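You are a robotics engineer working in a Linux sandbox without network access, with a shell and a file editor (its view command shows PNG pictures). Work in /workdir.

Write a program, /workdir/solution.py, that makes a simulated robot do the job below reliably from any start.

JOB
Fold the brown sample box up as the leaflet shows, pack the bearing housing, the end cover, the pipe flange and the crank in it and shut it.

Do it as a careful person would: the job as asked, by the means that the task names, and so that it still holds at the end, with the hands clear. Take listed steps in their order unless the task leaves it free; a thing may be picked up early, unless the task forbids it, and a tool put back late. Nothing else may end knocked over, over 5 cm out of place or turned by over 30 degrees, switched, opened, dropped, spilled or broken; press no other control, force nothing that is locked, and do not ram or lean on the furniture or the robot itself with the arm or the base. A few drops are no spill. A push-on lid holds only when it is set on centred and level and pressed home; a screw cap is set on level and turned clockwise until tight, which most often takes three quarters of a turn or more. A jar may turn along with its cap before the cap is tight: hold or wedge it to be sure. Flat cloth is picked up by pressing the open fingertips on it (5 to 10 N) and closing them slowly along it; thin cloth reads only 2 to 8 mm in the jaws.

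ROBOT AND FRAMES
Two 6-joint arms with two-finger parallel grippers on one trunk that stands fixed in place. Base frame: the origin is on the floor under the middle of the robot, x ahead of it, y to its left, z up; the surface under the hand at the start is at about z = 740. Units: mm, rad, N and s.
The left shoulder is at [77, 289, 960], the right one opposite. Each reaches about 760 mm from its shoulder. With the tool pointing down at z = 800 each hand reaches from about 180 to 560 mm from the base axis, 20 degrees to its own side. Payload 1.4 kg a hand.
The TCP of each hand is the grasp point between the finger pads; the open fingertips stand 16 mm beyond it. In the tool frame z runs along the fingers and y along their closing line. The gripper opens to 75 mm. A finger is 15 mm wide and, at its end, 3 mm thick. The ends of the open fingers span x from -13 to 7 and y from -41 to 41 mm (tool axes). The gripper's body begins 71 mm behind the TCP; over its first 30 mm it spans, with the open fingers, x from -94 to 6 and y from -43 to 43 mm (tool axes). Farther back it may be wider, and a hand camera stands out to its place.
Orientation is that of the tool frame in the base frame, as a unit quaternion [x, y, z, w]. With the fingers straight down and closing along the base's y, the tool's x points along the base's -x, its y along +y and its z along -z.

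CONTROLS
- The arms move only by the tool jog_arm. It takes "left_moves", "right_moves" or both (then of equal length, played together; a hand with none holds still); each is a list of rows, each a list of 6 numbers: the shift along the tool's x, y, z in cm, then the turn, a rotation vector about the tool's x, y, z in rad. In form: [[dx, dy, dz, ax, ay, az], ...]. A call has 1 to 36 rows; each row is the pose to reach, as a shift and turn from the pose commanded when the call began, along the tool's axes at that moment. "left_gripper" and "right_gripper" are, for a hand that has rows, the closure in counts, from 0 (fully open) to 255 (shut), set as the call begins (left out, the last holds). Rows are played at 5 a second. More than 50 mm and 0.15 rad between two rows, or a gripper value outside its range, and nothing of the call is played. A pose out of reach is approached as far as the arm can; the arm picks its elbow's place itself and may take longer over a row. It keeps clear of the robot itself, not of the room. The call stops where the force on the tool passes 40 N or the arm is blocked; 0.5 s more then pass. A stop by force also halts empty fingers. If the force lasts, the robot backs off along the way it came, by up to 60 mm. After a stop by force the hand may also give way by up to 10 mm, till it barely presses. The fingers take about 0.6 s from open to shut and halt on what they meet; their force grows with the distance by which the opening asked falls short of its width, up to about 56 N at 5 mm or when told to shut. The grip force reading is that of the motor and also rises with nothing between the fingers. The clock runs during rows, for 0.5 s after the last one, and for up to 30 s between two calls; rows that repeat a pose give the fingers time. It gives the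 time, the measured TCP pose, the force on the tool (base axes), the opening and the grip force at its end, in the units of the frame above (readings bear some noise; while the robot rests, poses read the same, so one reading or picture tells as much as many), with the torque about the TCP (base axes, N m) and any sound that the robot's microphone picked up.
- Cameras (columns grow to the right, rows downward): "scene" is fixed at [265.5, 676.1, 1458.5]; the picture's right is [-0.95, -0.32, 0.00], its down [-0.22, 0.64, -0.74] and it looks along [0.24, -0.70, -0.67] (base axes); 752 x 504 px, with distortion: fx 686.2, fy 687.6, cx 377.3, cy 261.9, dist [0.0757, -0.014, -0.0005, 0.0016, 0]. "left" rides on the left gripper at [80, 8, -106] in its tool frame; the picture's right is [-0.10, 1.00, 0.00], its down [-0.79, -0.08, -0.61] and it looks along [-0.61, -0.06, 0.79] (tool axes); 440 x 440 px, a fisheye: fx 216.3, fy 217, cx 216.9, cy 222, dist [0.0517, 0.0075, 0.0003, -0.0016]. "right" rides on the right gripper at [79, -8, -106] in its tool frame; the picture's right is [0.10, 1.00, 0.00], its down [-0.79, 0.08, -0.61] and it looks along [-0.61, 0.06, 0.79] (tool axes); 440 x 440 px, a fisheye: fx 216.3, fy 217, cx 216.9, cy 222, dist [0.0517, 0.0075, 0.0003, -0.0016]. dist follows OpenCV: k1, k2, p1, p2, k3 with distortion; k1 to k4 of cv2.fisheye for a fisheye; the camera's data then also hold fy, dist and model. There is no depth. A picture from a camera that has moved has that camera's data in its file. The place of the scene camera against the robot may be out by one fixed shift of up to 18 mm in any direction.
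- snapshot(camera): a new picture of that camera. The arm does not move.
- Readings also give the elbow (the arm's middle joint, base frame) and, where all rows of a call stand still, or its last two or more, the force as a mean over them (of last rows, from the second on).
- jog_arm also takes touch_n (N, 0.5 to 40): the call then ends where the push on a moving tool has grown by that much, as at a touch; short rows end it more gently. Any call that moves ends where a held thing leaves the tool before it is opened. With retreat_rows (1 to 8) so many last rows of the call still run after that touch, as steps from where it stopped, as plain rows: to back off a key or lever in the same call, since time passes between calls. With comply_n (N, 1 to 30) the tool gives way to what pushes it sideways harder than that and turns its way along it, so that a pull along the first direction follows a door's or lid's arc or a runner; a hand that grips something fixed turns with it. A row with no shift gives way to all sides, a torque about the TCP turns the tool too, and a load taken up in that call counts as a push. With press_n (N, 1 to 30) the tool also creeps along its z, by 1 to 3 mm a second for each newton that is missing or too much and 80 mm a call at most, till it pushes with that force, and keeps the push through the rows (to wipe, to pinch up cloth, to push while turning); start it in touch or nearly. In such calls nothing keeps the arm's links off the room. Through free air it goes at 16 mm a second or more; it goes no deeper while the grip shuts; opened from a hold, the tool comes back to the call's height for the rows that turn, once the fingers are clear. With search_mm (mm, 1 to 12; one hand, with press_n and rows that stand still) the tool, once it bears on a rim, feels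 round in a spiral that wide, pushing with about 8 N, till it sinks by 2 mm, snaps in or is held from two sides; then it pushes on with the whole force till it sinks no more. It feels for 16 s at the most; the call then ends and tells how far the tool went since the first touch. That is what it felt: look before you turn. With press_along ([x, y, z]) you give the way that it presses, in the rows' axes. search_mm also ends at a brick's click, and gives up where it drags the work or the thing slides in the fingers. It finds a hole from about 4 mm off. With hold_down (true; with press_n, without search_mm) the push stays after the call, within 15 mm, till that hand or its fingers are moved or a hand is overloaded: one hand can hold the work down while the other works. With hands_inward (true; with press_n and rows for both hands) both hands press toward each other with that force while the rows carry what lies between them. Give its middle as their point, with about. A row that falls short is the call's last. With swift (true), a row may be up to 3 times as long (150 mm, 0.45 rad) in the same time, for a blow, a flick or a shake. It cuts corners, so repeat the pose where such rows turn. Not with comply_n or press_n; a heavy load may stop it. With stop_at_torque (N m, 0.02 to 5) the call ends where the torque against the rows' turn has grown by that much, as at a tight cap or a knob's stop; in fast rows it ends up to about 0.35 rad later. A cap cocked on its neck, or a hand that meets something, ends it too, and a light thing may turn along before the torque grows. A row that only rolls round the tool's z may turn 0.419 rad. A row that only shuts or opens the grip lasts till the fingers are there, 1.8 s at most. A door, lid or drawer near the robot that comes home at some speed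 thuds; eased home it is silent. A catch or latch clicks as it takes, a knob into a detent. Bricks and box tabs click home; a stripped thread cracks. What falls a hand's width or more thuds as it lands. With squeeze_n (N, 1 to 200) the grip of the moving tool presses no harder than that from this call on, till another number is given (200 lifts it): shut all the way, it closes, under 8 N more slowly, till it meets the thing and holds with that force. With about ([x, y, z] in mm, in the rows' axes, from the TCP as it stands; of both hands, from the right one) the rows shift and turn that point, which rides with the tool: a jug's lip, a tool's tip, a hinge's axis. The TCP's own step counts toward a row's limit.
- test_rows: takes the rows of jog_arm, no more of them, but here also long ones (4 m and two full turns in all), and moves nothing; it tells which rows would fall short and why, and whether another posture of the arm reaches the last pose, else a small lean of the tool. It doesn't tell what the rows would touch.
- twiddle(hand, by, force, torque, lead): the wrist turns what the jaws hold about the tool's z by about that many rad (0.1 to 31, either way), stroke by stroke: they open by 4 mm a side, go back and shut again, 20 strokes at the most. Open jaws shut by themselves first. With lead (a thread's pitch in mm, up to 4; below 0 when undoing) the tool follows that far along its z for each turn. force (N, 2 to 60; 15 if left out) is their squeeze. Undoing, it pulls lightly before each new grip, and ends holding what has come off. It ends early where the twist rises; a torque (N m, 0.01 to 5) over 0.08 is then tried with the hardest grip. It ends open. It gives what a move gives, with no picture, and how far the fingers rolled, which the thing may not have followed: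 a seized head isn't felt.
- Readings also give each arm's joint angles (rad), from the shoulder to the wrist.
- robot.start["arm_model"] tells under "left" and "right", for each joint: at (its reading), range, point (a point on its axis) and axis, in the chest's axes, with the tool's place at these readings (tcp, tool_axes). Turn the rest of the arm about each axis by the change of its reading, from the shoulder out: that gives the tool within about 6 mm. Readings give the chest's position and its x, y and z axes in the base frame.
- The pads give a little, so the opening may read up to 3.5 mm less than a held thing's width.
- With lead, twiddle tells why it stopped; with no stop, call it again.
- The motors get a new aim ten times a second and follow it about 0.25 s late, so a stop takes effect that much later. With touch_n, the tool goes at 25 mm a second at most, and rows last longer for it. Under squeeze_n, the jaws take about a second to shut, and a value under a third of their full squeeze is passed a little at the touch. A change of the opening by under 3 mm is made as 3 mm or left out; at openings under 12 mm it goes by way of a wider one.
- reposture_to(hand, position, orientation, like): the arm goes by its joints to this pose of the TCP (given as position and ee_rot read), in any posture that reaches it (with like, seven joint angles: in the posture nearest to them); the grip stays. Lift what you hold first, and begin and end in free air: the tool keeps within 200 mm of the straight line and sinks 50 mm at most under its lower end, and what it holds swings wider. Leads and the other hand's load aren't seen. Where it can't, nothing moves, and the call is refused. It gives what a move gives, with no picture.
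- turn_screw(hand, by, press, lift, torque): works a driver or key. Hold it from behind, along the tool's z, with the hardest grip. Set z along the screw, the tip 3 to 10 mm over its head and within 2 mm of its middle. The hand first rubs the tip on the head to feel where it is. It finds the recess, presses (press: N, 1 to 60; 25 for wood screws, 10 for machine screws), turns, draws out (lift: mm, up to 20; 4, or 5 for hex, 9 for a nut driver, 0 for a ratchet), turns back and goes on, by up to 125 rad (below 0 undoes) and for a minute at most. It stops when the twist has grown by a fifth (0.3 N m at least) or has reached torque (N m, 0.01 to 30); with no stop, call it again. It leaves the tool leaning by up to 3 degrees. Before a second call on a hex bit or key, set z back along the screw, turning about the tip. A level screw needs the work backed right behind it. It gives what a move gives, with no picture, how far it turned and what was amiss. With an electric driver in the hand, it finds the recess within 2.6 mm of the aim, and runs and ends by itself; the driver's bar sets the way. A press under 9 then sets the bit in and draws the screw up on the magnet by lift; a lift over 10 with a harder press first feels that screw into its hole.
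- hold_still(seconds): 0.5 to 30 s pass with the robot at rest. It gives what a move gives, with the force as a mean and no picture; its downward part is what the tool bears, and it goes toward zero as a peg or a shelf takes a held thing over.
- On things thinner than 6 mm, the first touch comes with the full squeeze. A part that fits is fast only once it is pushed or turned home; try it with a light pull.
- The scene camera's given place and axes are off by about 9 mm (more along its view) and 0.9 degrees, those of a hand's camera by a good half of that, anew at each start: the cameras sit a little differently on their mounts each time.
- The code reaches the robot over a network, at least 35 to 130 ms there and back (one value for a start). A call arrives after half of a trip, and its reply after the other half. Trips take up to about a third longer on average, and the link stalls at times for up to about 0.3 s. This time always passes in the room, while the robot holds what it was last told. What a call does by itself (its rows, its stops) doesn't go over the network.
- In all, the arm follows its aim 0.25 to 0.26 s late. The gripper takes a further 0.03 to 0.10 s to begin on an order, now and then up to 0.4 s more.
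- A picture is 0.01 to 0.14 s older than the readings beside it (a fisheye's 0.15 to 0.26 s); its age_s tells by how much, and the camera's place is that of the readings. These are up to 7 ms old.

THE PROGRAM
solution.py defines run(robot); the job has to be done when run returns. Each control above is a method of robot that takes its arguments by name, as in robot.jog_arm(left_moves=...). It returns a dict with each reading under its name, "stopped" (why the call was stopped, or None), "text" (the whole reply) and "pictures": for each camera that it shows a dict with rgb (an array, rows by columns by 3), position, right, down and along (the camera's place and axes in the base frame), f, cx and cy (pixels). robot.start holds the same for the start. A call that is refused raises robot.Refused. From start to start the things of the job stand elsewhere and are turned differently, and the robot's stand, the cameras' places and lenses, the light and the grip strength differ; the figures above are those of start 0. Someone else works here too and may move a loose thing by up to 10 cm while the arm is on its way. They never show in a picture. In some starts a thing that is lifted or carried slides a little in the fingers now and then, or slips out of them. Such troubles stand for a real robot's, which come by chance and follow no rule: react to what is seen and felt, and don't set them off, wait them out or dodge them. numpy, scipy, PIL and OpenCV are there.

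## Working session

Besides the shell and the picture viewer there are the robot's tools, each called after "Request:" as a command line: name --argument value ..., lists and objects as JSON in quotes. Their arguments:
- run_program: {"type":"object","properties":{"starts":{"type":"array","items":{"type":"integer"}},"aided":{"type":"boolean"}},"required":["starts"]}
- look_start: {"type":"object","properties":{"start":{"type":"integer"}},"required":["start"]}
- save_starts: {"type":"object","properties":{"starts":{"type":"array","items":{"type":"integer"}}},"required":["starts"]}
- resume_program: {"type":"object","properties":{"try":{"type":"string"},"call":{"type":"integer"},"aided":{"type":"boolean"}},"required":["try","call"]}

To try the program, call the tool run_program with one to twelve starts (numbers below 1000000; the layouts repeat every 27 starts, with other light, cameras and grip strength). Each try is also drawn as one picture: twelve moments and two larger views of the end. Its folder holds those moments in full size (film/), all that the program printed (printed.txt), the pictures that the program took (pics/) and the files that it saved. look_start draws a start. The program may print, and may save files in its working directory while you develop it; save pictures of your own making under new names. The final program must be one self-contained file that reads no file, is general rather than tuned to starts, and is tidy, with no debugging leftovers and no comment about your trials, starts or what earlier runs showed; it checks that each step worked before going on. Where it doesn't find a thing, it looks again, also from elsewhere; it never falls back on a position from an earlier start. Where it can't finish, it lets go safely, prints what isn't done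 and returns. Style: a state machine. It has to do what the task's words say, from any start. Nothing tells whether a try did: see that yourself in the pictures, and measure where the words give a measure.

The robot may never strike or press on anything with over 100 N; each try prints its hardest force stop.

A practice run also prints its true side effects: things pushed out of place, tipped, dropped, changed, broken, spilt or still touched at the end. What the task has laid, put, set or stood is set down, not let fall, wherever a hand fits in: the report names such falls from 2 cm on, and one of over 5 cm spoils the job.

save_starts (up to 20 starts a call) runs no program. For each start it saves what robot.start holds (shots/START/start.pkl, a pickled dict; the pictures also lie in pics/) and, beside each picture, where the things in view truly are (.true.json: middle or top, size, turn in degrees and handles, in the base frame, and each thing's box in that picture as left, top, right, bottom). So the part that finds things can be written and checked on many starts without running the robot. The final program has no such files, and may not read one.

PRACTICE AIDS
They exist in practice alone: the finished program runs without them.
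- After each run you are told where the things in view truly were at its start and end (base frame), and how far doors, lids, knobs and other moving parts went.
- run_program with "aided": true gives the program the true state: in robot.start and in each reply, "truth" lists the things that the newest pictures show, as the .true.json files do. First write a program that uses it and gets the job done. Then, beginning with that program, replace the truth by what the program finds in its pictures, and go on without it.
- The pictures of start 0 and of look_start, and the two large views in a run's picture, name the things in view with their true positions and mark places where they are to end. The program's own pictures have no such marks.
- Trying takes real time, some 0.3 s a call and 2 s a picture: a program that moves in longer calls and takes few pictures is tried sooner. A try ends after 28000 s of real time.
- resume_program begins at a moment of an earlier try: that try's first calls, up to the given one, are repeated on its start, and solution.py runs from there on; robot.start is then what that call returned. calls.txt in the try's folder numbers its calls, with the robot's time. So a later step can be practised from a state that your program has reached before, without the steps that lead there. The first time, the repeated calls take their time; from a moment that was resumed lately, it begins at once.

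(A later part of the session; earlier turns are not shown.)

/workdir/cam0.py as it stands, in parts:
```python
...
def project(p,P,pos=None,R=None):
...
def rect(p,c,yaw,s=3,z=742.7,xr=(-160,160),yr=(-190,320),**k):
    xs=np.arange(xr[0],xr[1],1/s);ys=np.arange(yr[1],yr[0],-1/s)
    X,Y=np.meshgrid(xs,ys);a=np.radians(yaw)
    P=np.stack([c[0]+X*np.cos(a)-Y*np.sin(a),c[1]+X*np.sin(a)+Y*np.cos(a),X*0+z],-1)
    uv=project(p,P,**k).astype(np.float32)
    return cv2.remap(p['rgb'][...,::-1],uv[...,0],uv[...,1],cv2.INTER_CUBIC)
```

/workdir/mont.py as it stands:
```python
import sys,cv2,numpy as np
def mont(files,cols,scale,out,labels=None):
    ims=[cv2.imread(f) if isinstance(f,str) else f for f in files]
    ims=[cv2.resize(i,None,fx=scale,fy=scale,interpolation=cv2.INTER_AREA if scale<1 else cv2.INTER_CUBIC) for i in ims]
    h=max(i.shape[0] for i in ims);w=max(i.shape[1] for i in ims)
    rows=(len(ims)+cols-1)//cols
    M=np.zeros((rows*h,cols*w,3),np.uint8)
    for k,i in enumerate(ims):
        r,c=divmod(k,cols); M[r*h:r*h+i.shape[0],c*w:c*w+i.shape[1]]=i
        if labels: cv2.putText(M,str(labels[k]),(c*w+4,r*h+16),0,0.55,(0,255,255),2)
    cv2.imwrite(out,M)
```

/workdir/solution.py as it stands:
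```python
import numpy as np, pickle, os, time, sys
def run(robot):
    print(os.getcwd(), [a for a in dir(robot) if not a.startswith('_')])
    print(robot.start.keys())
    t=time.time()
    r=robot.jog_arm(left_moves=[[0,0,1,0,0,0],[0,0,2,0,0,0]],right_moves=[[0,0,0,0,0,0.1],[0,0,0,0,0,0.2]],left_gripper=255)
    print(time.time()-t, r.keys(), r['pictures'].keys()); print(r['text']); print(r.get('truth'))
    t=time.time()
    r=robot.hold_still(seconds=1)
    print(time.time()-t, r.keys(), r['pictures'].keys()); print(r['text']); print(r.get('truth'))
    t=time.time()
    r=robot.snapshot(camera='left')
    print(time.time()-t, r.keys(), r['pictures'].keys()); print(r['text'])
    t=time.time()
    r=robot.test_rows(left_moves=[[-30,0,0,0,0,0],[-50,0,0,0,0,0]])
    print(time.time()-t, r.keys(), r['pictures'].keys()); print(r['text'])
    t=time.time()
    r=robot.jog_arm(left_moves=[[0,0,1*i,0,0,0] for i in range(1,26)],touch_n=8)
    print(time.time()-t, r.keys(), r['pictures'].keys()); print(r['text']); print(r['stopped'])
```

View /workdir/v/a.png

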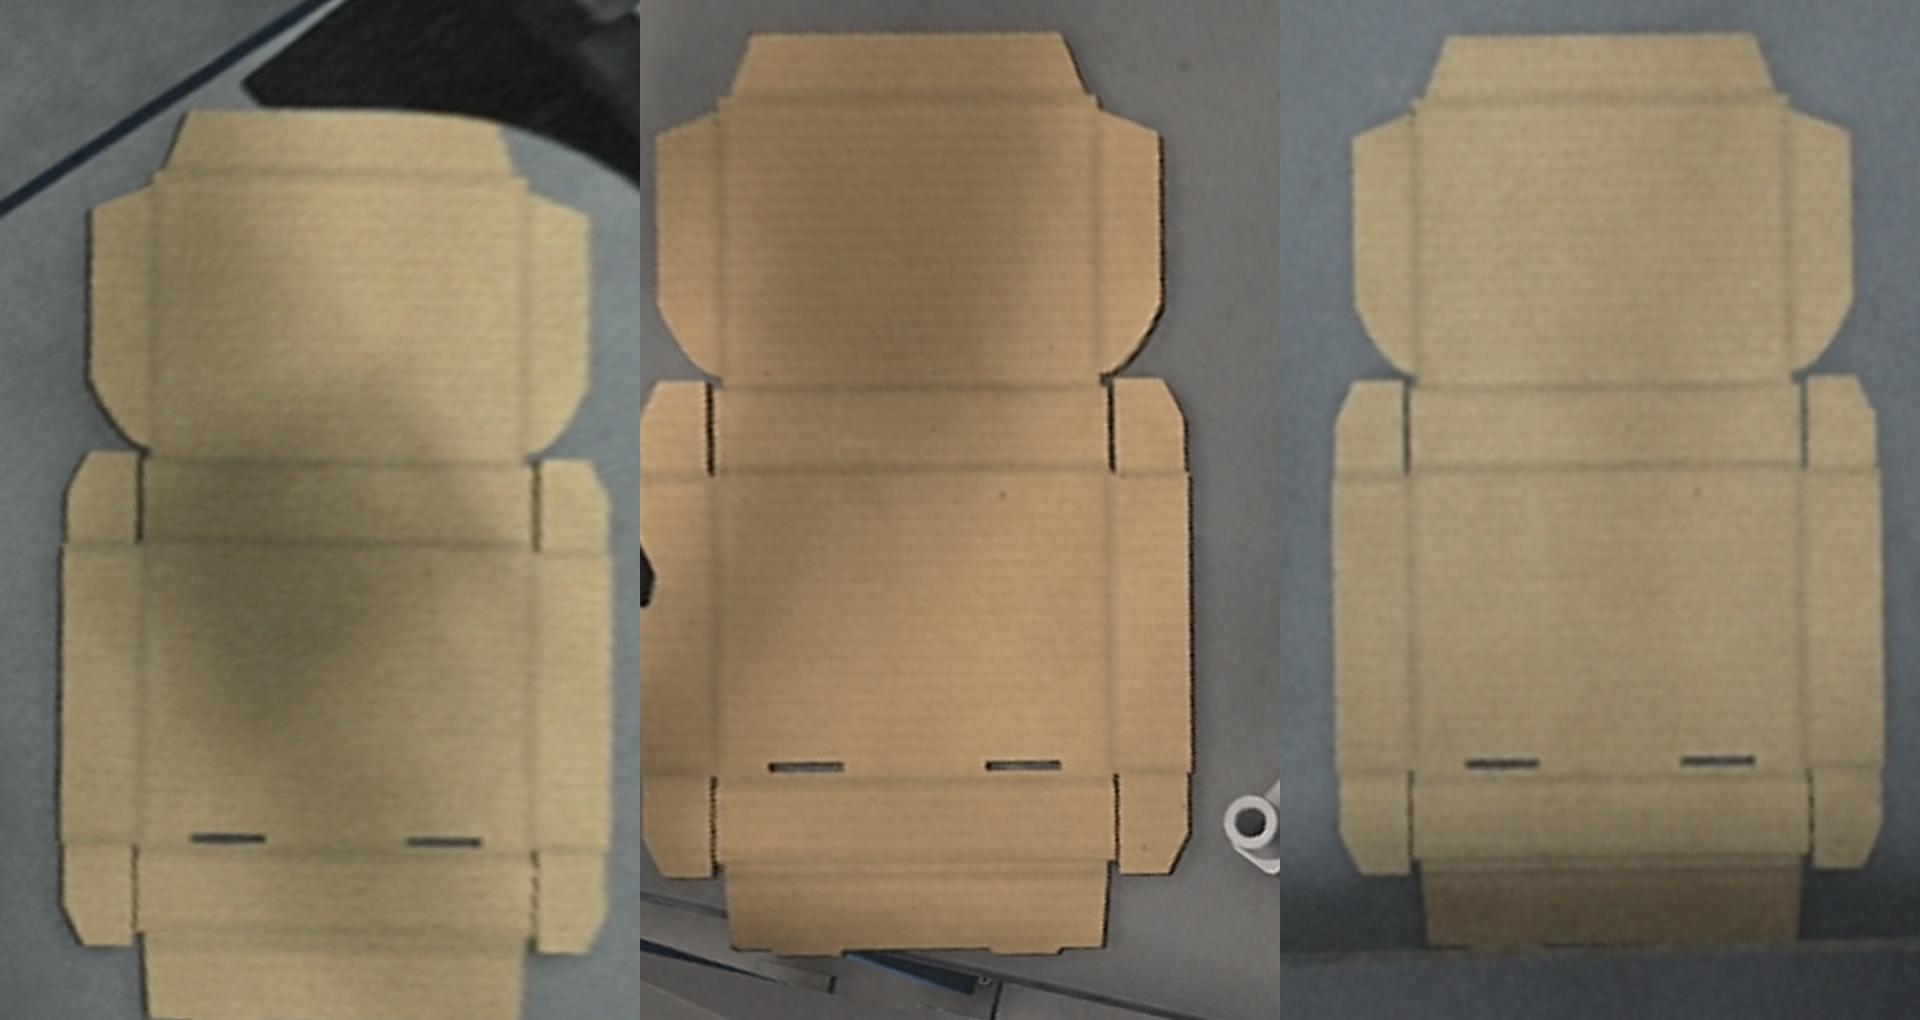

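```bash
cd /workdir; cat > src/x_lib.py <<'E'
import numpy as np, pickle, time, cv2
from scipy.spatial.transform import Rotation as Rot
np.set_printoptions(precision=1,suppress=True,linewidth=200)
def pose(p,R):
    T=np.eye(4);T[:3,:3]=R;T[:3,3]=p;return T
def rv(v): return Rot.from_rotvec(v).as_matrix()
def logr(R): return Rot.from_matrix(R).as_rotvec()
def Rz(d): return rv([0,0,np.radians(d)])
def Ry(d): return rv([0,np.radians(d),0])
def Rx(d): return rv([np.radians(d),0,0])
DOWN=np.diag([-1.,1,-1])
def between(A,B,s): return pose(A[:3,3]+s*(B[:3,3]-A[:3,3]),A[:3,:3]@rv(s*logr(A[:3,:3].T@B[:3,:3])))
def dist(A,B): return np.linalg.norm(A[:3,3]-B[:3,3]),np.linalg.norm(logr(A[:3,:3].T@B[:3,:3]))
class Bot:
    def __init__(s,robot):
        s.r=robot;s.log=[];s.n=0;s.meas={};s.q={};s.take(robot.start)
        s.cmd={h:s.meas[h].copy() for h in('left','right')}
    def take(s,r):
        s.last=r
        for h in('left','right'):
            s.meas[h]=pose(r[h+'_position'],Rot.from_quat(r[h+'_ee_rot']).as_matrix());s.q[h]=np.array(r[h+'_joint angles'])
    def call(s,name,**k):
        r=getattr(s.r,name)(**k);s.n+=1
        if 'clock' in r: s.take(r)
        s.log.append(dict(n=s.n,name=name,args=k,r={a:b for a,b in r.items() if a!='pictures'},meas={h:T.copy() for h,T in s.meas.items()},q=dict(s.q),cmd={h:T.copy() for h,T in s.cmd.items()},last={a:b for a,b in s.last.items() if a not in('pictures','truth','arm_model')}))
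        return r
    def save(s): pickle.dump(s.log,open('log.pkl','wb'))
    def snap(s,c):
        return s.call('snapshot',camera=c)
    def reset(s,h,T):
        s.cmd[h]=T.copy()
        return s.call('reposture_to',hand=h,position=T[:3,3].tolist(),orientation=Rot.from_matrix(T[:3,:3]).as_quat().tolist())
    def move(s,left=None,right=None,step=30,astep=0.12,tail=0,**k):
        W={h:([w] if isinstance(w,np.ndarray) else list(w)) for h,w in(('left',left),('right',right)) if w is not None}
        n=max(len(w) for w in W.values())
        for h in W: W[h]=[s.cmd[h]]+W[h]+[W[h][-1]]*(n-len(W[h]))
        rows={h:[] for h in W}
        for i in range(n):
            m=max(1,*[int(np.ceil(max(dist(w[i],w[i+1])[0]/step,dist(w[i],w[i+1])[1]/astep)-1e-6)) for w in W.values()])
            for h,w in W.items(): rows[h]+=[between(w[i],w[i+1],(j+1)/m) for j in range(m)]
        for h in W: rows[h]+=[rows[h][-1]]*tail
        N=len(rows[h])
        for a in range(0,N,36):
            args=dict(k);c0=dict(s.cmd)
            for h in W:
                inv=np.linalg.inv(s.cmd[h])
                args[h+'_moves']=[np.r_[(inv@T)[:3,3]/10,logr((inv@T)[:3,:3])].tolist() for T in rows[h][a:a+36]]
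                s.cmd[h]=rows[h][a:a+36][-1]
            r=s.call('jog_arm',**args)
            if r['stopped']:
                print('STOP',s.n,r['stopped'])
                for h in W:
                    path=[c0[h]]+rows[h][a:a+36];best=None
                    for A,B in zip(path,path[1:]):
                        for t in np.linspace(0,1,21):
                            T=between(A,B,t);d=dist(T,s.meas[h]);d=d[0]+100*d[1]
                            if best is None or d<best[0]: best=(d,T)
                    s.cmd[h]=best[1]
                s.log[-1]['cmd']={h:T.copy() for h,T in s.cmd.items()}
                break
        return r
    def show(s,h,tag=''):
        m,c=s.meas[h],s.cmd[h]
        print(s.n,tag,h[0],'pos',m[:3,3],'m-c',m[:3,3]-c[:3,3],np.degrees(logr(m[:3,:3]@c[:3,:3].T)),'F',s.last.get(h+'_mean force',s.last[h+'_contact_force']))
E
cat > src/x_cal.py <<'E'
def run(robot):
    b=Bot(robot)
    rng=np.random.default_rng(1)
    tr={t['name']:t for t in robot.start['truth']}
    c=np.array(tr['brown sample box']['centre'])
    for h,o,sg in(('left','right',1),('right','left',-1)):
        b.reset(o,pose([280,-sg*400,950],DOWN))
        b.reset(h,pose([330,sg*150,930],DOWN))
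        b.show(h)
        for i in range(14):
            p=np.array([c[0]+rng.uniform(-110,70),c[1]+sg*rng.uniform(-20,150),rng.uniform(790,920)])
            R=rv(np.radians([rng.uniform(-25,25),rng.uniform(-25,10),0]))@Rz(-sg*rng.uniform(-30,90))@DOWN
            b.move(**{h:pose(p,R),h+'_gripper':[0,255][i%2]},tail=2)
            b.show(h)
            b.snap(h)
            if i%3==0: b.snap('scene')
        b.reset(h,pose([380,sg*30,800],DOWN))
        for z in [775,765,760,755,750,745,740,735,730,740,750]:
            b.move(**{h:pose([380,sg*30,z],DOWN),h+'_gripper':255},step=5,tail=2);b.show(h,'press')
        b.move(**{h:pose([380,sg*30,900],DOWN)})
    b.save()
E
cat src/x_lib.py src/x_cal.py > solution.py
```

```text
(no output)
```

Request:
run_program --starts '[3]' --aided true

```text
start 3: the program ran to its end; ended at 110 s after 96 calls; force stops 0; side effects: none; picture: runs/004_start3/film.png
truly, at the start (base frame, mm): brown sample box middle [411.0, -25.0, 741.0], turned -83.0 degrees; bearing housing middle [277.0, 190.0, 751.0], turned -87.0 degrees; brown sample box inside top [413.0, -25.0, 743.0], turned -83.0 degrees; end cover middle [433.0, 278.0, 751.0], turned 3.0 degrees; pipe flange middle [459.0, -294.0, 752.0], turned -11.0 degrees; crank middle [296.0, -242.0, 751.0], turned 163.0 degrees; brown sample box right front ear middle [330.0, -153.0, 741.0], turned to 0.0 degrees (shut 90.0, open 0.0); brown sample box wall top middle [293.0, -40.0, 741.0], turned to 0.0 degrees (shut 90.0, open 0.0); brown sample box inner wall middle [271.0, -43.0, 741.0], turned to 0.0 degrees (shut 90.0, open 0.0); brown sample box front wall middle [316.0, -38.0, 741.0], turned to -0.0 degrees (shut 90.0, open 0.0); brown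 sample box right side middle [426.0, -140.0, 741.0], turned to 0.0 degrees (shut 90.0, open 0.0); brown sample box left front ear middle [299.0, 77.0, 741.0], turned to 0.0 degrees (shut 90.0, open 0.0); brown sample box left side middle [396.0, 90.0, 741.0], turned to 0.0 degrees (shut 90.0, open 0.0); brown sample box right back ear middle [521.0, -127.0, 741.0], turned to 0.0 degrees (shut 90.0, open 0.0); brown sample box back wall middle [507.0, -12.0, 741.0], turned to -0.0 degrees (shut 90.0, open 0.0); brown sample box left back ear middle [491.0, 102.0, 741.0], turned to 0.0 degrees (shut 90.0, open 0.0)
truly, at the end (base frame, mm): brown sample box middle [411.0, -25.0, 741.0], turned -83.0 degrees; bearing housing middle [277.0, 190.0, 751.0], turned -87.0 degrees; brown sample box inside top [413.0, -25.0, 743.0], turned -83.0 degrees; end cover middle [433.0, 278.0, 751.0], turned 3.0 degrees; pipe flange middle [459.0, -294.0, 752.0], turned -11.0 degrees; crank middle [296.0, -242.0, 751.0], turned 163.0 degrees; brown sample box front wall middle [316.0, -37.0, 742.0], turned to 0.0 degrees (shut 90.0, open 0.0); brown sample box wall top middle [293.0, -40.0, 742.0], turned to -0.0 degrees (shut 90.0, open 0.0); brown sample box inner wall middle [271.0, -43.0, 742.0], turned to -0.0 degrees (shut 90.0, open 0.0); brown sample box left side middle [396.0, 90.0, 742.0], turned to 0.0 degrees (shut 90.0, open 0.0); brown sample box right side middle [426.0, -140.0, 742.0], turned to 0.0 degrees (shut 90.0, open 0.0); brown sample box back wall middle [507.0, -12.0, 742.0], turned to 0.0 degrees (shut 90.0, open 0.0); brown sample box left front ear middle [299.0, 77.0, 742.0], turned to 0.0 degrees (shut 90.0, open 0.0); brown sample box right front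 ear middle [330.0, -153.0, 742.0], turned to 0.0 degrees (shut 90.0, open 0.0); brown sample box left back ear middle [491.0, 102.0, 742.0], turned to 0.0 degrees (shut 90.0, open 0.0); brown sample box right back ear middle [521.0, -127.0, 742.0], turned to 0.0 degrees (shut 90.0, open 0.0)
truly, parts that move: brown sample box right front ear turns from 90 (shut) to 0 (open) degrees: 0 at the start, 0 to 0 on the way, 0 at the end; brown sample box wall top turns from 90 (shut) to 0 (open) degrees: 0 at the start, 0 to 0 on the way, -0 at the end; brown sample box inner wall turns from 90 (shut) to 0 (open) degrees: 0 at the start, 0 to 0 on the way, -0 at the end; brown sample box front wall turns from 90 (shut) to 0 (open) degrees: -0 at the start, -0 to -0 on the way, 0 at the end; brown sample box right side turns from 90 (shut) to 0 (open) degrees: 0 at the start, 0 to 0 on the way, 0 at the end; brown sample box left front ear turns from 90 (shut) to 0 (open) degrees: 0 at the start, 0 to 0 on the way, 0 at the end; brown sample box left side turns from 90 (shut) to 0 (open) degrees: 0 at the start, 0 to 0 on the way, 0 at the end; brown sample box right back ear turns from 90 (shut) to 0 (open) degrees: 0 at the start, 0 to 0 on the way, 0 at the end
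-1.7  9.2] [-0.6  0.   0. ] F [-0.3, 0.29, 3.11]
50  r pos [ 329.1 -149.4  930.7] m-c [-0.9  0.6  0.7] [ 0.3 -0.1  0.1] F [-5.0, -3.1, -2.5]
51  r pos [429.1 -38.  904. ] m-c [-21.5 -22.3   6.7] [ 3.1  1.9 -1.3] F [-6.4, -7.2, -1.6]
54  r pos [399.7 -56.8 842.1] m-c [-25.7 -21.4   0.6] [ 2.4  2.3 -1.5] F [3.15, 2.99, -1.44]
56  r pos [ 296.5 -130.3  841.9] m-c [-23.6 -17.7   2.4] [ 2.7  1.7 -1.6] F [3.43, 2.34, -0.04]
58  r pos [ 432.7 -136.7  894.6] m-c [-24.4 -24.2  -0.7] [ 3.3  1.5 -0.7] F [-2.84, -0.54, -0.64]
61  r pos [458.5 -65.  829.8] m-c [-21.8 -18.7   6.4] [ 3.6  1.2 -1.7] F [1.41, 1.07, 1.53]
63  r pos [404.5 -45.1 842. ] m-c [-22.1 -18.2   3.1] [ 2.6  1.5 -0.6] F [5.77, 4.85, 0.16]
65  r pos [ 383.9 -166.9  881.1] m-c [-22.7 -19.2  -3.3] [ 2.9  1.6 -1.2] F [2.15, 1.92, -0.04]
68  r pos [298.  -55.3 835.2] m-c [-22.8 -15.7   8.3] [ 3.   1.7 -1. ] F [-2.06, -2.9, 0.03]
70  r pos [ 451.  -160.9  890.1] m-c [-24.9 -24.2  -2.7] [ 2.9  1.4 -1.4] F [-5.92, -1.36, -0.82]
72  r pos [ 402.3 -106.9  804.1] m-c [-22.8 -16.8   4.1] [ 3.2  1.1 -0.9] F [2.33, 0.14, 0.81]
75  r pos [ 368.5 -155.4  827.6] m-c [-23.6 -16.9  -0.8] [ 2.9  1.5 -1.4] F [2.73, 1.44, -1.22]
77  r pos [452.2 -92.8 831.3] m-c [-22.5 -19.5   2.9] [ 3.1  1.4 -1.6] F [1.78, 0.75, 0.3]
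79  r pos [312.4 -87.  824.7] m-c [-22.4 -15.3   4.6] [ 3.1  1.7 -1.4] F [2.87, 2.44, -0.81]
82  r pos [ 387.8 -141.6  858.2] m-c [-25.7 -18.7   0.4] [ 3.3  1.6 -1.1] F [-5.55, -3.41, -0.13]
85 press r pos [381.7 -30.4 778.6] m-c [ 1.7 -0.4  3.6] [ 0.1 -0.3  0. ] F [0.47, 0.17, 1.54]
86 press r pos [382.3 -29.7 769.3] m-c [2.3 0.3 4.3] [ 0.1 -0.3  0. ] F [-1.07, -0.9, 1.92]
87 press r pos [381.1 -30.7 763.5] m-c [ 1.1 -0.7  3.5] [ 0.  -0.2  0. ] F [0.53, 0.15, 1.27]
88 press r pos [380.8 -31.1 760.4] m-c [ 0.8 -1.1  5.4] [-0.1 -0.1 -0.1] F [-0.58, -0.85, 2.34]
89 press r pos [380.8 -31.1 760.2] m-c [ 0.8 -1.1 10.2] [-0.1 -0.1 -0.1] F [-2.4, -2.39, 4.64]
90 press r pos [380.6 -30.9 760.1] m-c [ 0.6 -0.9 15.1] [-0.1 -0.1  0. ] F [-2.39, -2.5, 6.7]
91 press r pos [380.7 -30.7 759.6] m-c [ 0.7 -0.7 19.6] [-0.1  0.   0. ] F [-3.21, -2.68, 8.15]
92 press r pos [380.6 -30.6 759.5] m-c [ 0.6 -0.6 24.5] [-0.1  0.   0. ] F [-3.79, -3.76, 10.57]
93 press r pos [380.6 -30.7 759.3] m-c [ 0.6 -0.7 29.3] [-0.1  0.1  0. ] F [-4.3, -3.64, 12.24]
94 press r pos [380.8 -30.8 759.7] m-c [ 0.8 -0.8 19.7] [0.  0.1 0. ] F [0.91, 0.39, 6.83]
95 press r pos [380.9 -30.9 760. ] m-c [ 0.9 -0.9 10. ] [0.  0.1 0. ] F [0.83, 0.11, 3.31]
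```

```bash
cd /workdir; head -28 runs/004_start3/printed.txt; python3 -c "
import pickle
L=pickle.load(open('runs/004_start3/log.pkl','rb'))
base=set(L[2]['r'].keys())
for e in L:
    ex={k:v for k,v in e['r'].items() if k not in base and k not in ('taken',) and 'allow' not in k and 'mean' not in k}
    if ex: print(e['n'],e['name'],ex)
print(L[50]['r']['text'])
"
```

```text
2  l pos [331.4 149.5 930.7] m-c [ 1.4 -0.5  0.7] [ 0.1 -0.2 -0.2] F [-3.1, 1.1, 0.0]
3  l pos [392.5 116.3 812. ] m-c [-0.6 -0.3  3.3] [-0.2 -0.   0.3] F [-4.18, 4.23, 0.39]
6  l pos [450.   24.6 863.6] m-c [0.  0.  2.2] [-0.2 -0.3  0.2] F [-6.99, 3.02, -0.68]
8  l pos [361.5  88.3 828.2] m-c [ 1.1 -0.7 -1.2] [0.1 0.6 0. ] F [3.8, -2.7, -0.95]
10  l pos [338.3   0.3 888.9] m-c [0.7 0.7 1.4] [ 0.1 -0.3  0.3] F [-3.75, 4.19, -0.56]
13  l pos [472.8  77.2 861. ] m-c [-1.3 -1.   0.6] [-0.1  0.2 -0. ] F [-2.39, 1.3, 0.1]
15  l pos [418.1 -27.4 873.6] m-c [24.2 -2.1  2.5] [-8.7 -6.5 -1.7] F [-11.5, 14.0, -3.7]
17  l pos [322.8  58.1 842.2] m-c [14.7 13.2 -7.5] [-3.4 -2.8 -1.4] F [3.39, -2.64, 0.47]
20  l pos [416.2  17.3 896.4] m-c [ 8.5 18.1 -2.8] [-3.7 -2.4 -1.2] F [-5.83, 5.79, -1.55]
22  l pos [339.5 111.2 865.5] m-c [ 11.9  16.9 -13.3] [-3.4 -1.7 -1.2] F [3.27, -2.81, -1.39]
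24  l pos [351.7   2.4 883.2] m-c [ 16.3  33.5 -18. ] [-5.6 -7.4 -9. ] F [-6.3, 9.3, -3.2]
27  l pos [355.1  -4.6 861.7] m-c [  4.8  39.2 -12.2] [-2.7 -4.5 -9.4] F [5.49, -5.68, -0.19]
29  l pos [361.7 103.7 876.1] m-c [ 22.   40.  -18.6] [-3.4 -4.5 -8.9] F [2.83, -4.26, -0.3]
31  l pos [477.   46.8 865.5] m-c [15.  19.9 -1.1] [-3.2 -5.1 -8.8] F [-7.88, 3.31, -0.76]
34  l pos [477.9 126.2 867.4] m-c [28.1 20.7 -8.4] [-3.5 -5.2 -9.5] F [0.42, -0.3, -0.18]
37 press l pos [379.4  28.1 778.7] m-c [-0.6 -1.9  3.7] [-0.6  0.   0. ] F [0.18, -0.29, 1.8]
38 press l pos [379.9  27.4 769.2] m-c [-0.1 -2.6  4.2] [-0.7 -0.1 -0.1] F [1.13, -0.69, 1.11]
39 press l pos [379.5  27.7 764. ] m-c [-0.5 -2.3  4. ] [-0.6  0.   0. ] F [-0.35, 0.24, 1.31]
40 press l pos [379.3  28.  759.8] m-c [-0.7 -2.   4.8] [-0.6  0.   0. ] F [1.03, -0.42, 2.59]
41 press l pos [379.6  27.8 759.3] m-c [-0.4 -2.2  9.3] [-0.7 -0.1  0. ] F [-0.04, 0.2, 4.39]
42 press l pos [379.8  28.  758.8] m-c [-0.2 -2.  13.8] [-0.7 -0.1  0. ] F [-3.49, 1.83, 5.75]
43 press l pos [379.7  27.8 758.4] m-c [-0.3 -2.2 18.4] [-0.7 -0.1  0. ] F [-2.95, 2.07, 8.34]
44 press l pos [379.8  28.1 757.8] m-c [-0.2 -1.9 22.8] [-0.6  0.   0. ] F [-4.13, 2.89, 9.75]
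45 press l pos [379.7  28.  757.4] m-c [-0.3 -2.  27.4] [-0.6  0.   0. ] F [-4.28, 3.45, 11.63]
46 press l pos [379.8  28.2 758.2] m-c [-0.2 -1.8 18.2] [-0.6  0.   0. ] F [-3.68, 2.27, 6.32]
47 press l pos [379.8  28.3 759.2] m-c [-0.2 -1.7  9.2] [-0.6  0.   0. ] F [-0.3, 0.29, 3.11]
50  r pos [ 329.1 -149.4  930.7] m-c [-0.9  0.6  0.7] [ 0.3 -0.1  0.1] F [-5.0, -3.1, -2.5]
51  r pos [429.1 -38.  904. ] m-c [-21.5 -22.3   6.7] [ 3.1  1.9 -1.3] F [-6.4, -7.2, -1.6]
15 jog_arm {'left hand out of reach, approached as far as the arm can': 'row 5 (row 5: joint 4 at its end (1 is at the shoulder); short by 18.0 mm and 0.07 rad)'}
24 jog_arm {'left hand out of reach, approached as far as the arm can': 'row 6 (row 6: joint 4 at its end (1 is at the shoulder); short by 7.0 mm and 0.035 rad)'}
51 jog_arm {'right hand out of reach, approached as far as the arm can': 'row 6 (row 6: joint 4 at its end (1 is at the shoulder); short by 4.0 mm and 0.0 rad)'}
clock: 59.0
left_position: [280.6, 400.1, 949.9]
left_ee_rot: [-0.001, 1.0, -0.002, -0.002]
left_contact_force: [2.5, 0.5, 1.0]
left_moment: [-0.04, 0.04, 0.05]
left_gripper_width: 0.0
left_finger_force: 40.3
left_joint angles: [-0.363, 0.054, 0.0, 1.89, 1.203, 1.569, -0.361]
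left_elbow: [91.9, 312.0, 1224.1]
right_position: [429.1, -38.0, 904.0]
right_ee_rot: [-0.058, 0.987, -0.126, 0.076]
right_contact_force: [-6.4, -7.2, -1.6]
right_moment: [0.04, 0.02, 0.09]
right_gripper_width: 75.0
right_finger_force: 0.0
right_joint angles: [0.675, 1.033, 0.0, 0.585, 1.545, 1.866, 0.56]
right_elbow: [253.0, -145.9, 1095.1]
right hand out of reach, approached as far as the arm can: row 6 (row 6: joint 4 at its end (1 is at the shoulder); short by 4.0 mm and 0.0 rad)
right joints allow a turn about the tool's z of: [1.396, -0.175]
chest position: [-0.0, 0.1, 960.1]
chest axes: [[1.0, 0.0, 0.0], [0.0, 1.0, 0.0], [0.0, 0.0, 1.0]]
```

```bash
cd /workdir; ls runs/004_start3/pics | grep png | tr '\n' ' '; python3 -c "
from mont import *
import glob
f=sorted(glob.glob('runs/004_start3/pics/*left.png'))[1:7]
mont(f,3,1.3,'v/a.png')"
```

```text
000_left.png 000_right.png 000_scene.png 004_left.png 005_scene.png 007_left.png 009_left.png 012_left.png 013_scene.png 015_left.png 017_left.png 020_left.png 021_scene.png 023_left.png 025_left.png 028_left.png 029_scene.png 031_left.png 033_left.png 036_left.png 037_scene.png 039_left.png 060_right.png 061_scene.png 063_right.png 065_right.png 068_right.png 069_scene.png 071_right.png 074_right.png 076_right.png 077_scene.png 079_right.png 081_right.png 084_right.png 085_scene.png 087_right.png 089_right.png 092_right.png 093_scene.png 095_right.png 
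```

View /workdir/v/a.png

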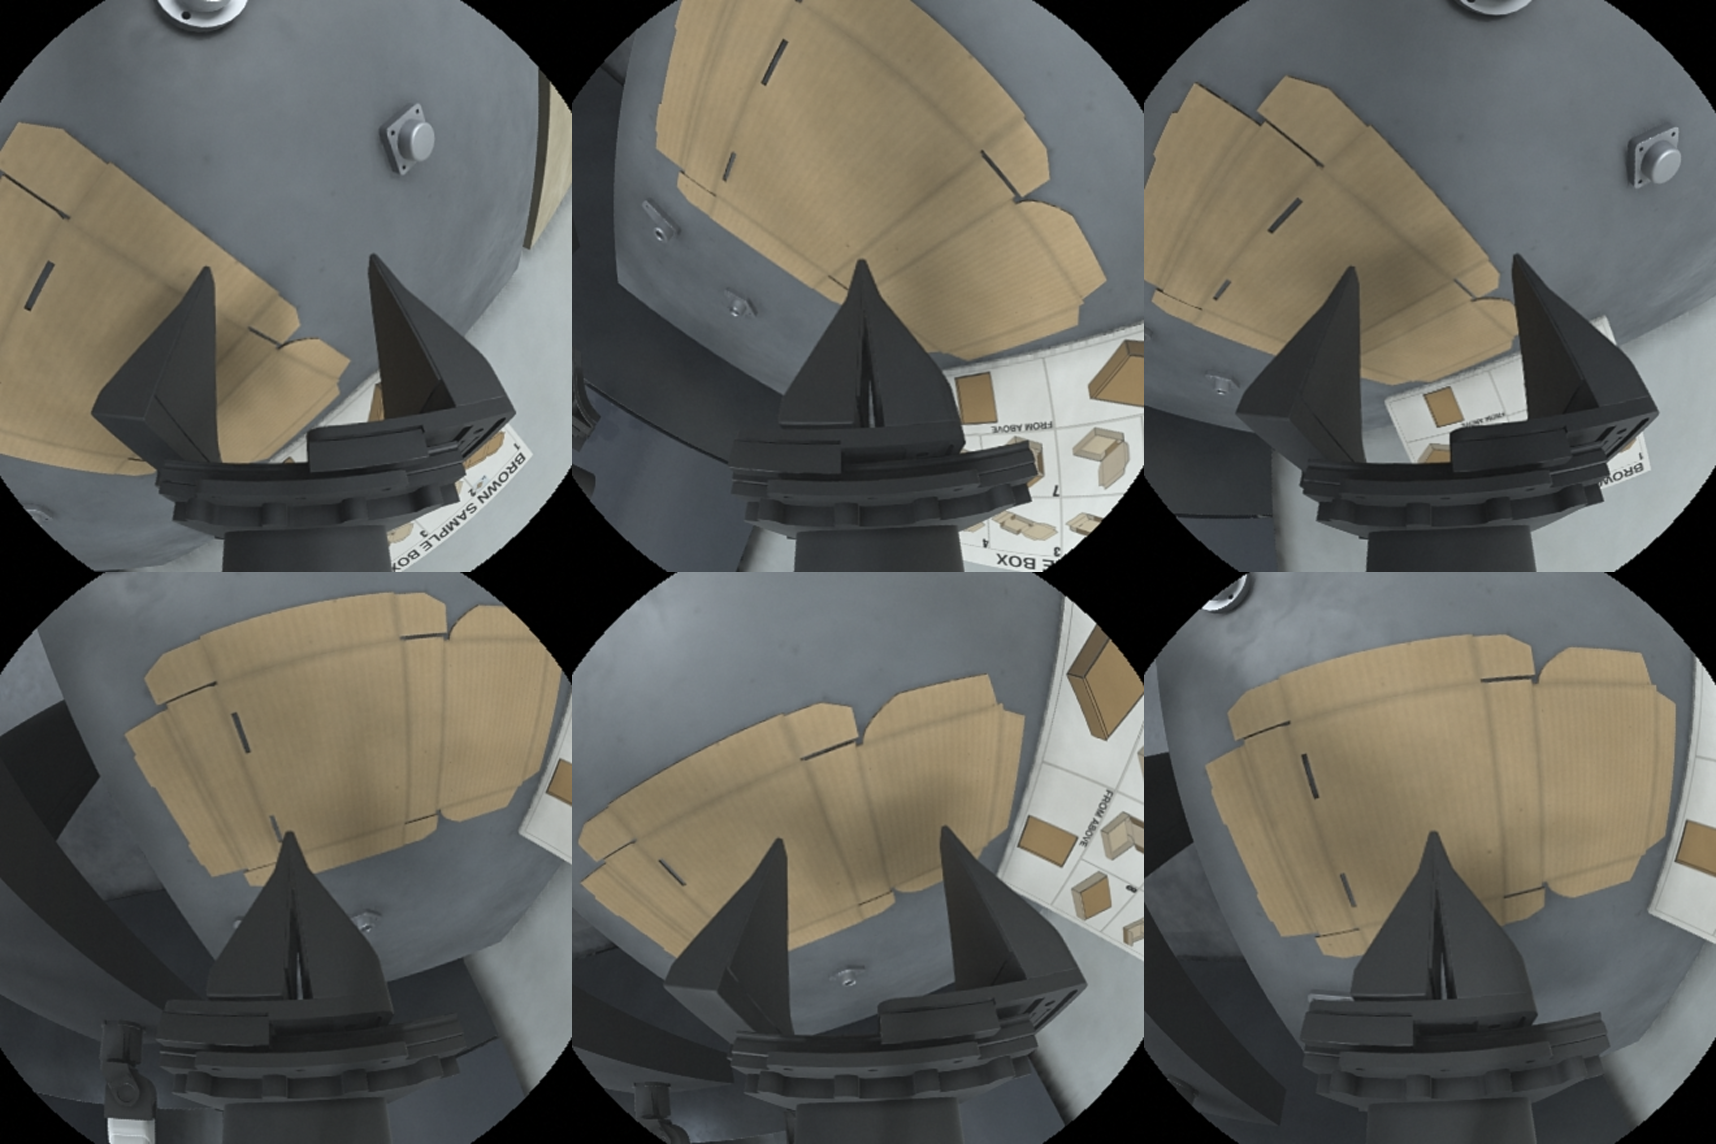

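```bash
cd /workdir; cat > fit0.py <<'E'
from cam0 import *
from scipy.optimize import least_squares
from scipy.ndimage import map_coordinates,gaussian_filter
import glob,os
np.set_printoptions(precision=1,suppress=True,linewidth=200)
HALF=[(0,291),(77,291),(88.5,259),(93,259),(93,252),(123.5,240),(123.5,159),(117,144),(107,130),(93,121.5),None,(99.5,120),(126,120),(134,103),(134,74),None,(135.5,73),(135.5,-73),None,(134,-74),(134,-106),(126,-124),(99.5,-124),None,(93.5,-125),(92,-159),(71,-159),None,(70,-162),(38,-162),None,(36,-159),(0,-159)]
def samples(H=HALF,step=5):
    P=[];N=[];I=[]
    for k,(a,b) in enumerate(zip(H,H[1:])):
        if a is None or b is None: continue
        a,b=np.array(a,float),np.array(b,float);L=np.linalg.norm(b-a)
        if L<9: continue
        t=(b-a)/L;n=np.array([-t[1],t[0]])
        for s in np.linspace(3,L-3,max(2,int(L/step))):
            for m in(1,-1):
                P.append((a+s*t)*[m,1]);N.append(n*[m,1]);I.append(k)
    return np.array(P),np.array(N),np.array(I)
def loadpic(f):
    p=json.load(open(f.replace('.png','.json')));p['rgb']=cv2.imread(f)[...,::-1].copy();return p
def fitcam(p,c,yaw,H=HALF,th=2.8):
    P,N,I=samples(H);Rb=Rot.from_euler('z',yaw,degrees=True).as_matrix()
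    R0=np.array([p['right'],p['down'],p['along']])@Rb;u,_,v=np.linalg.svd(R0);R0=u@v
    t0=Rb.T@(np.array(p['position'])-[c[0],c[1],740])
    rgb=p['rgb'].astype(float);br=rgb[...,0]-rgb[...,2];lum=rgb.mean(-1)
    x=np.zeros(6)
    def cam(x): return t0+x[:3],R0@Rot.from_rotvec(x[3:]/200).as_matrix().T
    for W in [24,16,10,6,4,3,3]:
        t,R=cam(x)
        z=np.where(((t[:2]-P)*N).sum(1)>0,0.0,th)
        z=z*0+th
        Q=np.c_[P,z];uv=project(p,Q,t,R)
        T=np.c_[-N[:,1],N[:,0],0*z];d=project(p,Q+T,t,R)-uv;d/=np.linalg.norm(d,axis=1)[:,None]
        n=np.c_[d[:,1],-d[:,0]];n*=np.sign(((project(p,Q+np.c_[N,0*z],t,R)-uv)*n).sum(1))[:,None]
        s=np.arange(-W-3,W+3.01,0.25);S=uv[:,None]+s[None,:,None]*n[:,None]
        B=map_coordinates(br,[S[...,1],S[...,0]],order=1);Lm=map_coordinates(lum,[S[...,1],S[...,0]],order=1)
        B=gaussian_filter(B,(0,2));G=B[:,:-8]-B[:,8:];G[:,:8]=0;G[:,-8:]=0
        k=G.argmax(1);i=np.arange(len(k));kk=np.clip(k+4,12,len(s)-13)
        ok=(G[i,k]>12)&(Lm[i,kk+12]>62)&(B[i,kk+12]<12)
        off=s[k+4];tgt=uv+off[:,None]*n
        def res(x):
            t,R=cam(x);return np.r_[((project(p,Q[ok],t,R)-tgt[ok])*n[ok]).sum(1),x*0.02]
        x=least_squares(res,x,loss='cauchy',f_scale=max(0.4,W/8)).x
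    t,R=cam(x);r=res(x)[:-6]
    scale=np.abs(((project(p,Q+np.c_[N,0*z],t,R)-uv)*n).sum(1))
    return dict(pos=Rb@t+[c[0],c[1],740],R=R@Rb.T,r=r,I=I[ok],rmm=-r/np.maximum(scale[ok],.2),P=P[ok],N=N[ok],facing=(((t[:2]-P)*N).sum(1)/t[2])[ok],sc=scale[ok])
if __name__=='__main__':
    out=[];c=(411.3,-25.2);yaw=-82.6;ims=[]
    for f in sorted(glob.glob('runs/004_start3/pics/*.png')):
        p=loadpic(f);F=fitcam(p,c,yaw);R0=np.array([p['right'],p['down'],p['along']])
        print(f[-13:],len(F['r']),np.median(abs(F['r'])).round(2),F['pos']-p['position'],np.degrees(Rot.from_matrix(F['R'].T@R0).as_rotvec()))
        out.append((f,F))
        im=rect(p,c,yaw,s=3,pos=F['pos'],R=F['R']).astype(float)
        if 'scene' not in f: ims.append(im)
    pickle.dump(out,open('v/fit.pkl','wb'))
    A=np.array(ims);w=(A.mean(-1)>62)[...,None]*1.0
    M=(A*w).sum(0)/np.maximum(w.sum(0),1)
    cv2.imwrite('v/avg.png',M)
E
python3 fit0.py
```

```text
/000_left.png 215 0.04 [15.4  5.6 -9.6] [ 3.6  1.5 -5.2]
000_right.png 223 0.23 [-3.6  6.6 -8.6] [ 1.7 -2.2 -2.7]
000_scene.png 258 0.24 [-0.3  1.2  9.9] [ 0.9 -0.4 -0.4]
/004_left.png 154 0.22 [18.7  7.  -2.8] [ 4.5  3.4 -4.6]
005_scene.png 224 0.23 [-0.6  1.4  9.4] [ 0.8 -0.4 -0.4]
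/007_left.png 191 0.03 [13.3 -4.7 -9.8] [ 3.3 -0.1 -4.6]
/009_left.png 181 0.24 [18.1  5.3 -6.4] [ 5.2  1.6 -4.6]
/012_left.png 221 0.22 [16.9 -5.2 -7.2] [ 4.2 -0.1 -4.8]
013_scene.png 257 0.22 [0.8 1.7 9.9] [ 0.8 -0.4 -0.5]
/015_left.png 218 0.04 [15.1 -8.4 -7.4] [ 4.6  0.8 -4.4]
/017_left.png 232 0.24 [ 10.9   4.7 -21.6] [ 8.   4.9 -5.3]
/020_left.png 194 0.24 [17.8 -8.5 -4.8] [ 3.4 -1.3 -4.3]
021_scene.png 223 0.22 [-1.5  1.1  9.5] [ 0.8 -0.4 -0.4]
/023_left.png 243 0.24 [18.4 -1.6 -7.2] [ 4.1  1.1 -4.9]
/025_left.png 183 0.02 [21.  -1.9 -4.9] [ 5.1  1.9 -4.6]
/028_left.png 203 0.21 [19.7  5.  -8.6] [ 3.9  2.  -5.3]
029_scene.png 255 0.24 [ 1.1  1.9 10.4] [ 0.9 -0.3 -0.5]
/031_left.png 191 0.25 [16.4  6.8 -9.7] [ 3.6  1.9 -5.5]
/033_left.png 156 0.23 [21.   4.4 -0.5] [ 6.   2.8 -4.3]
/036_left.png 242 0.23 [ 10.2 -11.1  -7.9] [ 3.1 -0.4 -4.3]
037_scene.png 245 0.22 [0.4 1.7 9.9] [ 0.8 -0.4 -0.5]
/039_left.png 176 0.04 [12.7 -2.4 -8.8] [ 3.1  1.4 -5.1]
060_right.png 186 0.24 [-0.   4.3 -8.6] [ 3.  -2.9 -2.6]
061_scene.png 162 0.21 [-2.4  2.3  8.8] [ 0.8 -0.5 -0.4]
063_right.png 154 0.24 [ -2.3   2.  -13.6] [ 2.7 -2.5 -2.5]
065_right.png 162 0.24 [-3.8  6.1 -7.3] [ 1.8 -1.5 -2.3]
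068_right.png 185 0.24 [-2.9  6.3 -7.7] [ 1.5 -2.6 -2.5]
069_scene.png 164 0.03 [-1.2  2.1  9.2] [ 0.8 -0.4 -0.4]
071_right.png 141 0.22 [ -6.8  -1.2 -12.7] [ 2.7 -2.1 -2.6]
074_right.png 190 0.24 [ -5.3   5.9 -10. ] [ 1.6 -1.8 -2.5]
076_right.png 226 0.22 [-3.5  5.7 -8.6] [ 1.9 -2.3 -2.4]
077_scene.png 165 0.23 [-1.6  2.1  8.7] [ 0.8 -0.4 -0.4]
079_right.png 193 0.24 [ -4.4   4.  -10.6] [ 2.9 -1.1 -2.6]
081_right.png 237 0.23 [-8.5  2.7 -5.6] [ 1.5 -1.3 -2.4]
084_right.png 152 0.2 [ 0.8  2.8 -5.6] [ 2.4 -2.1 -2.4]
085_scene.png 163 0.23 [-1.9  1.9  8.4] [ 0.8 -0.5 -0.4]
087_right.png 223 0.24 [-1.   5.1 -4.9] [ 1.3 -1.8 -2.3]
089_right.png 177 0.23 [-5.1  4.5 -4.6] [ 2.2 -1.  -2.1]
092_right.png 212 0.17 [-7.1  3.3 -6.2] [ 2.1 -0.6 -2.2]
093_scene.png 165 0.23 [-1.1  2.   9.3] [ 0.8 -0.4 -0.4]
095_right.png 210 0.24 [-9.1  0.9 -9.5] [ 2.4 -1.7 -2.5][ WARN:0@23.248] global loadsave.cpp:1063 imwrite_ Unsupported depth image for selected encoder is fallbacked to CV_8U.
```

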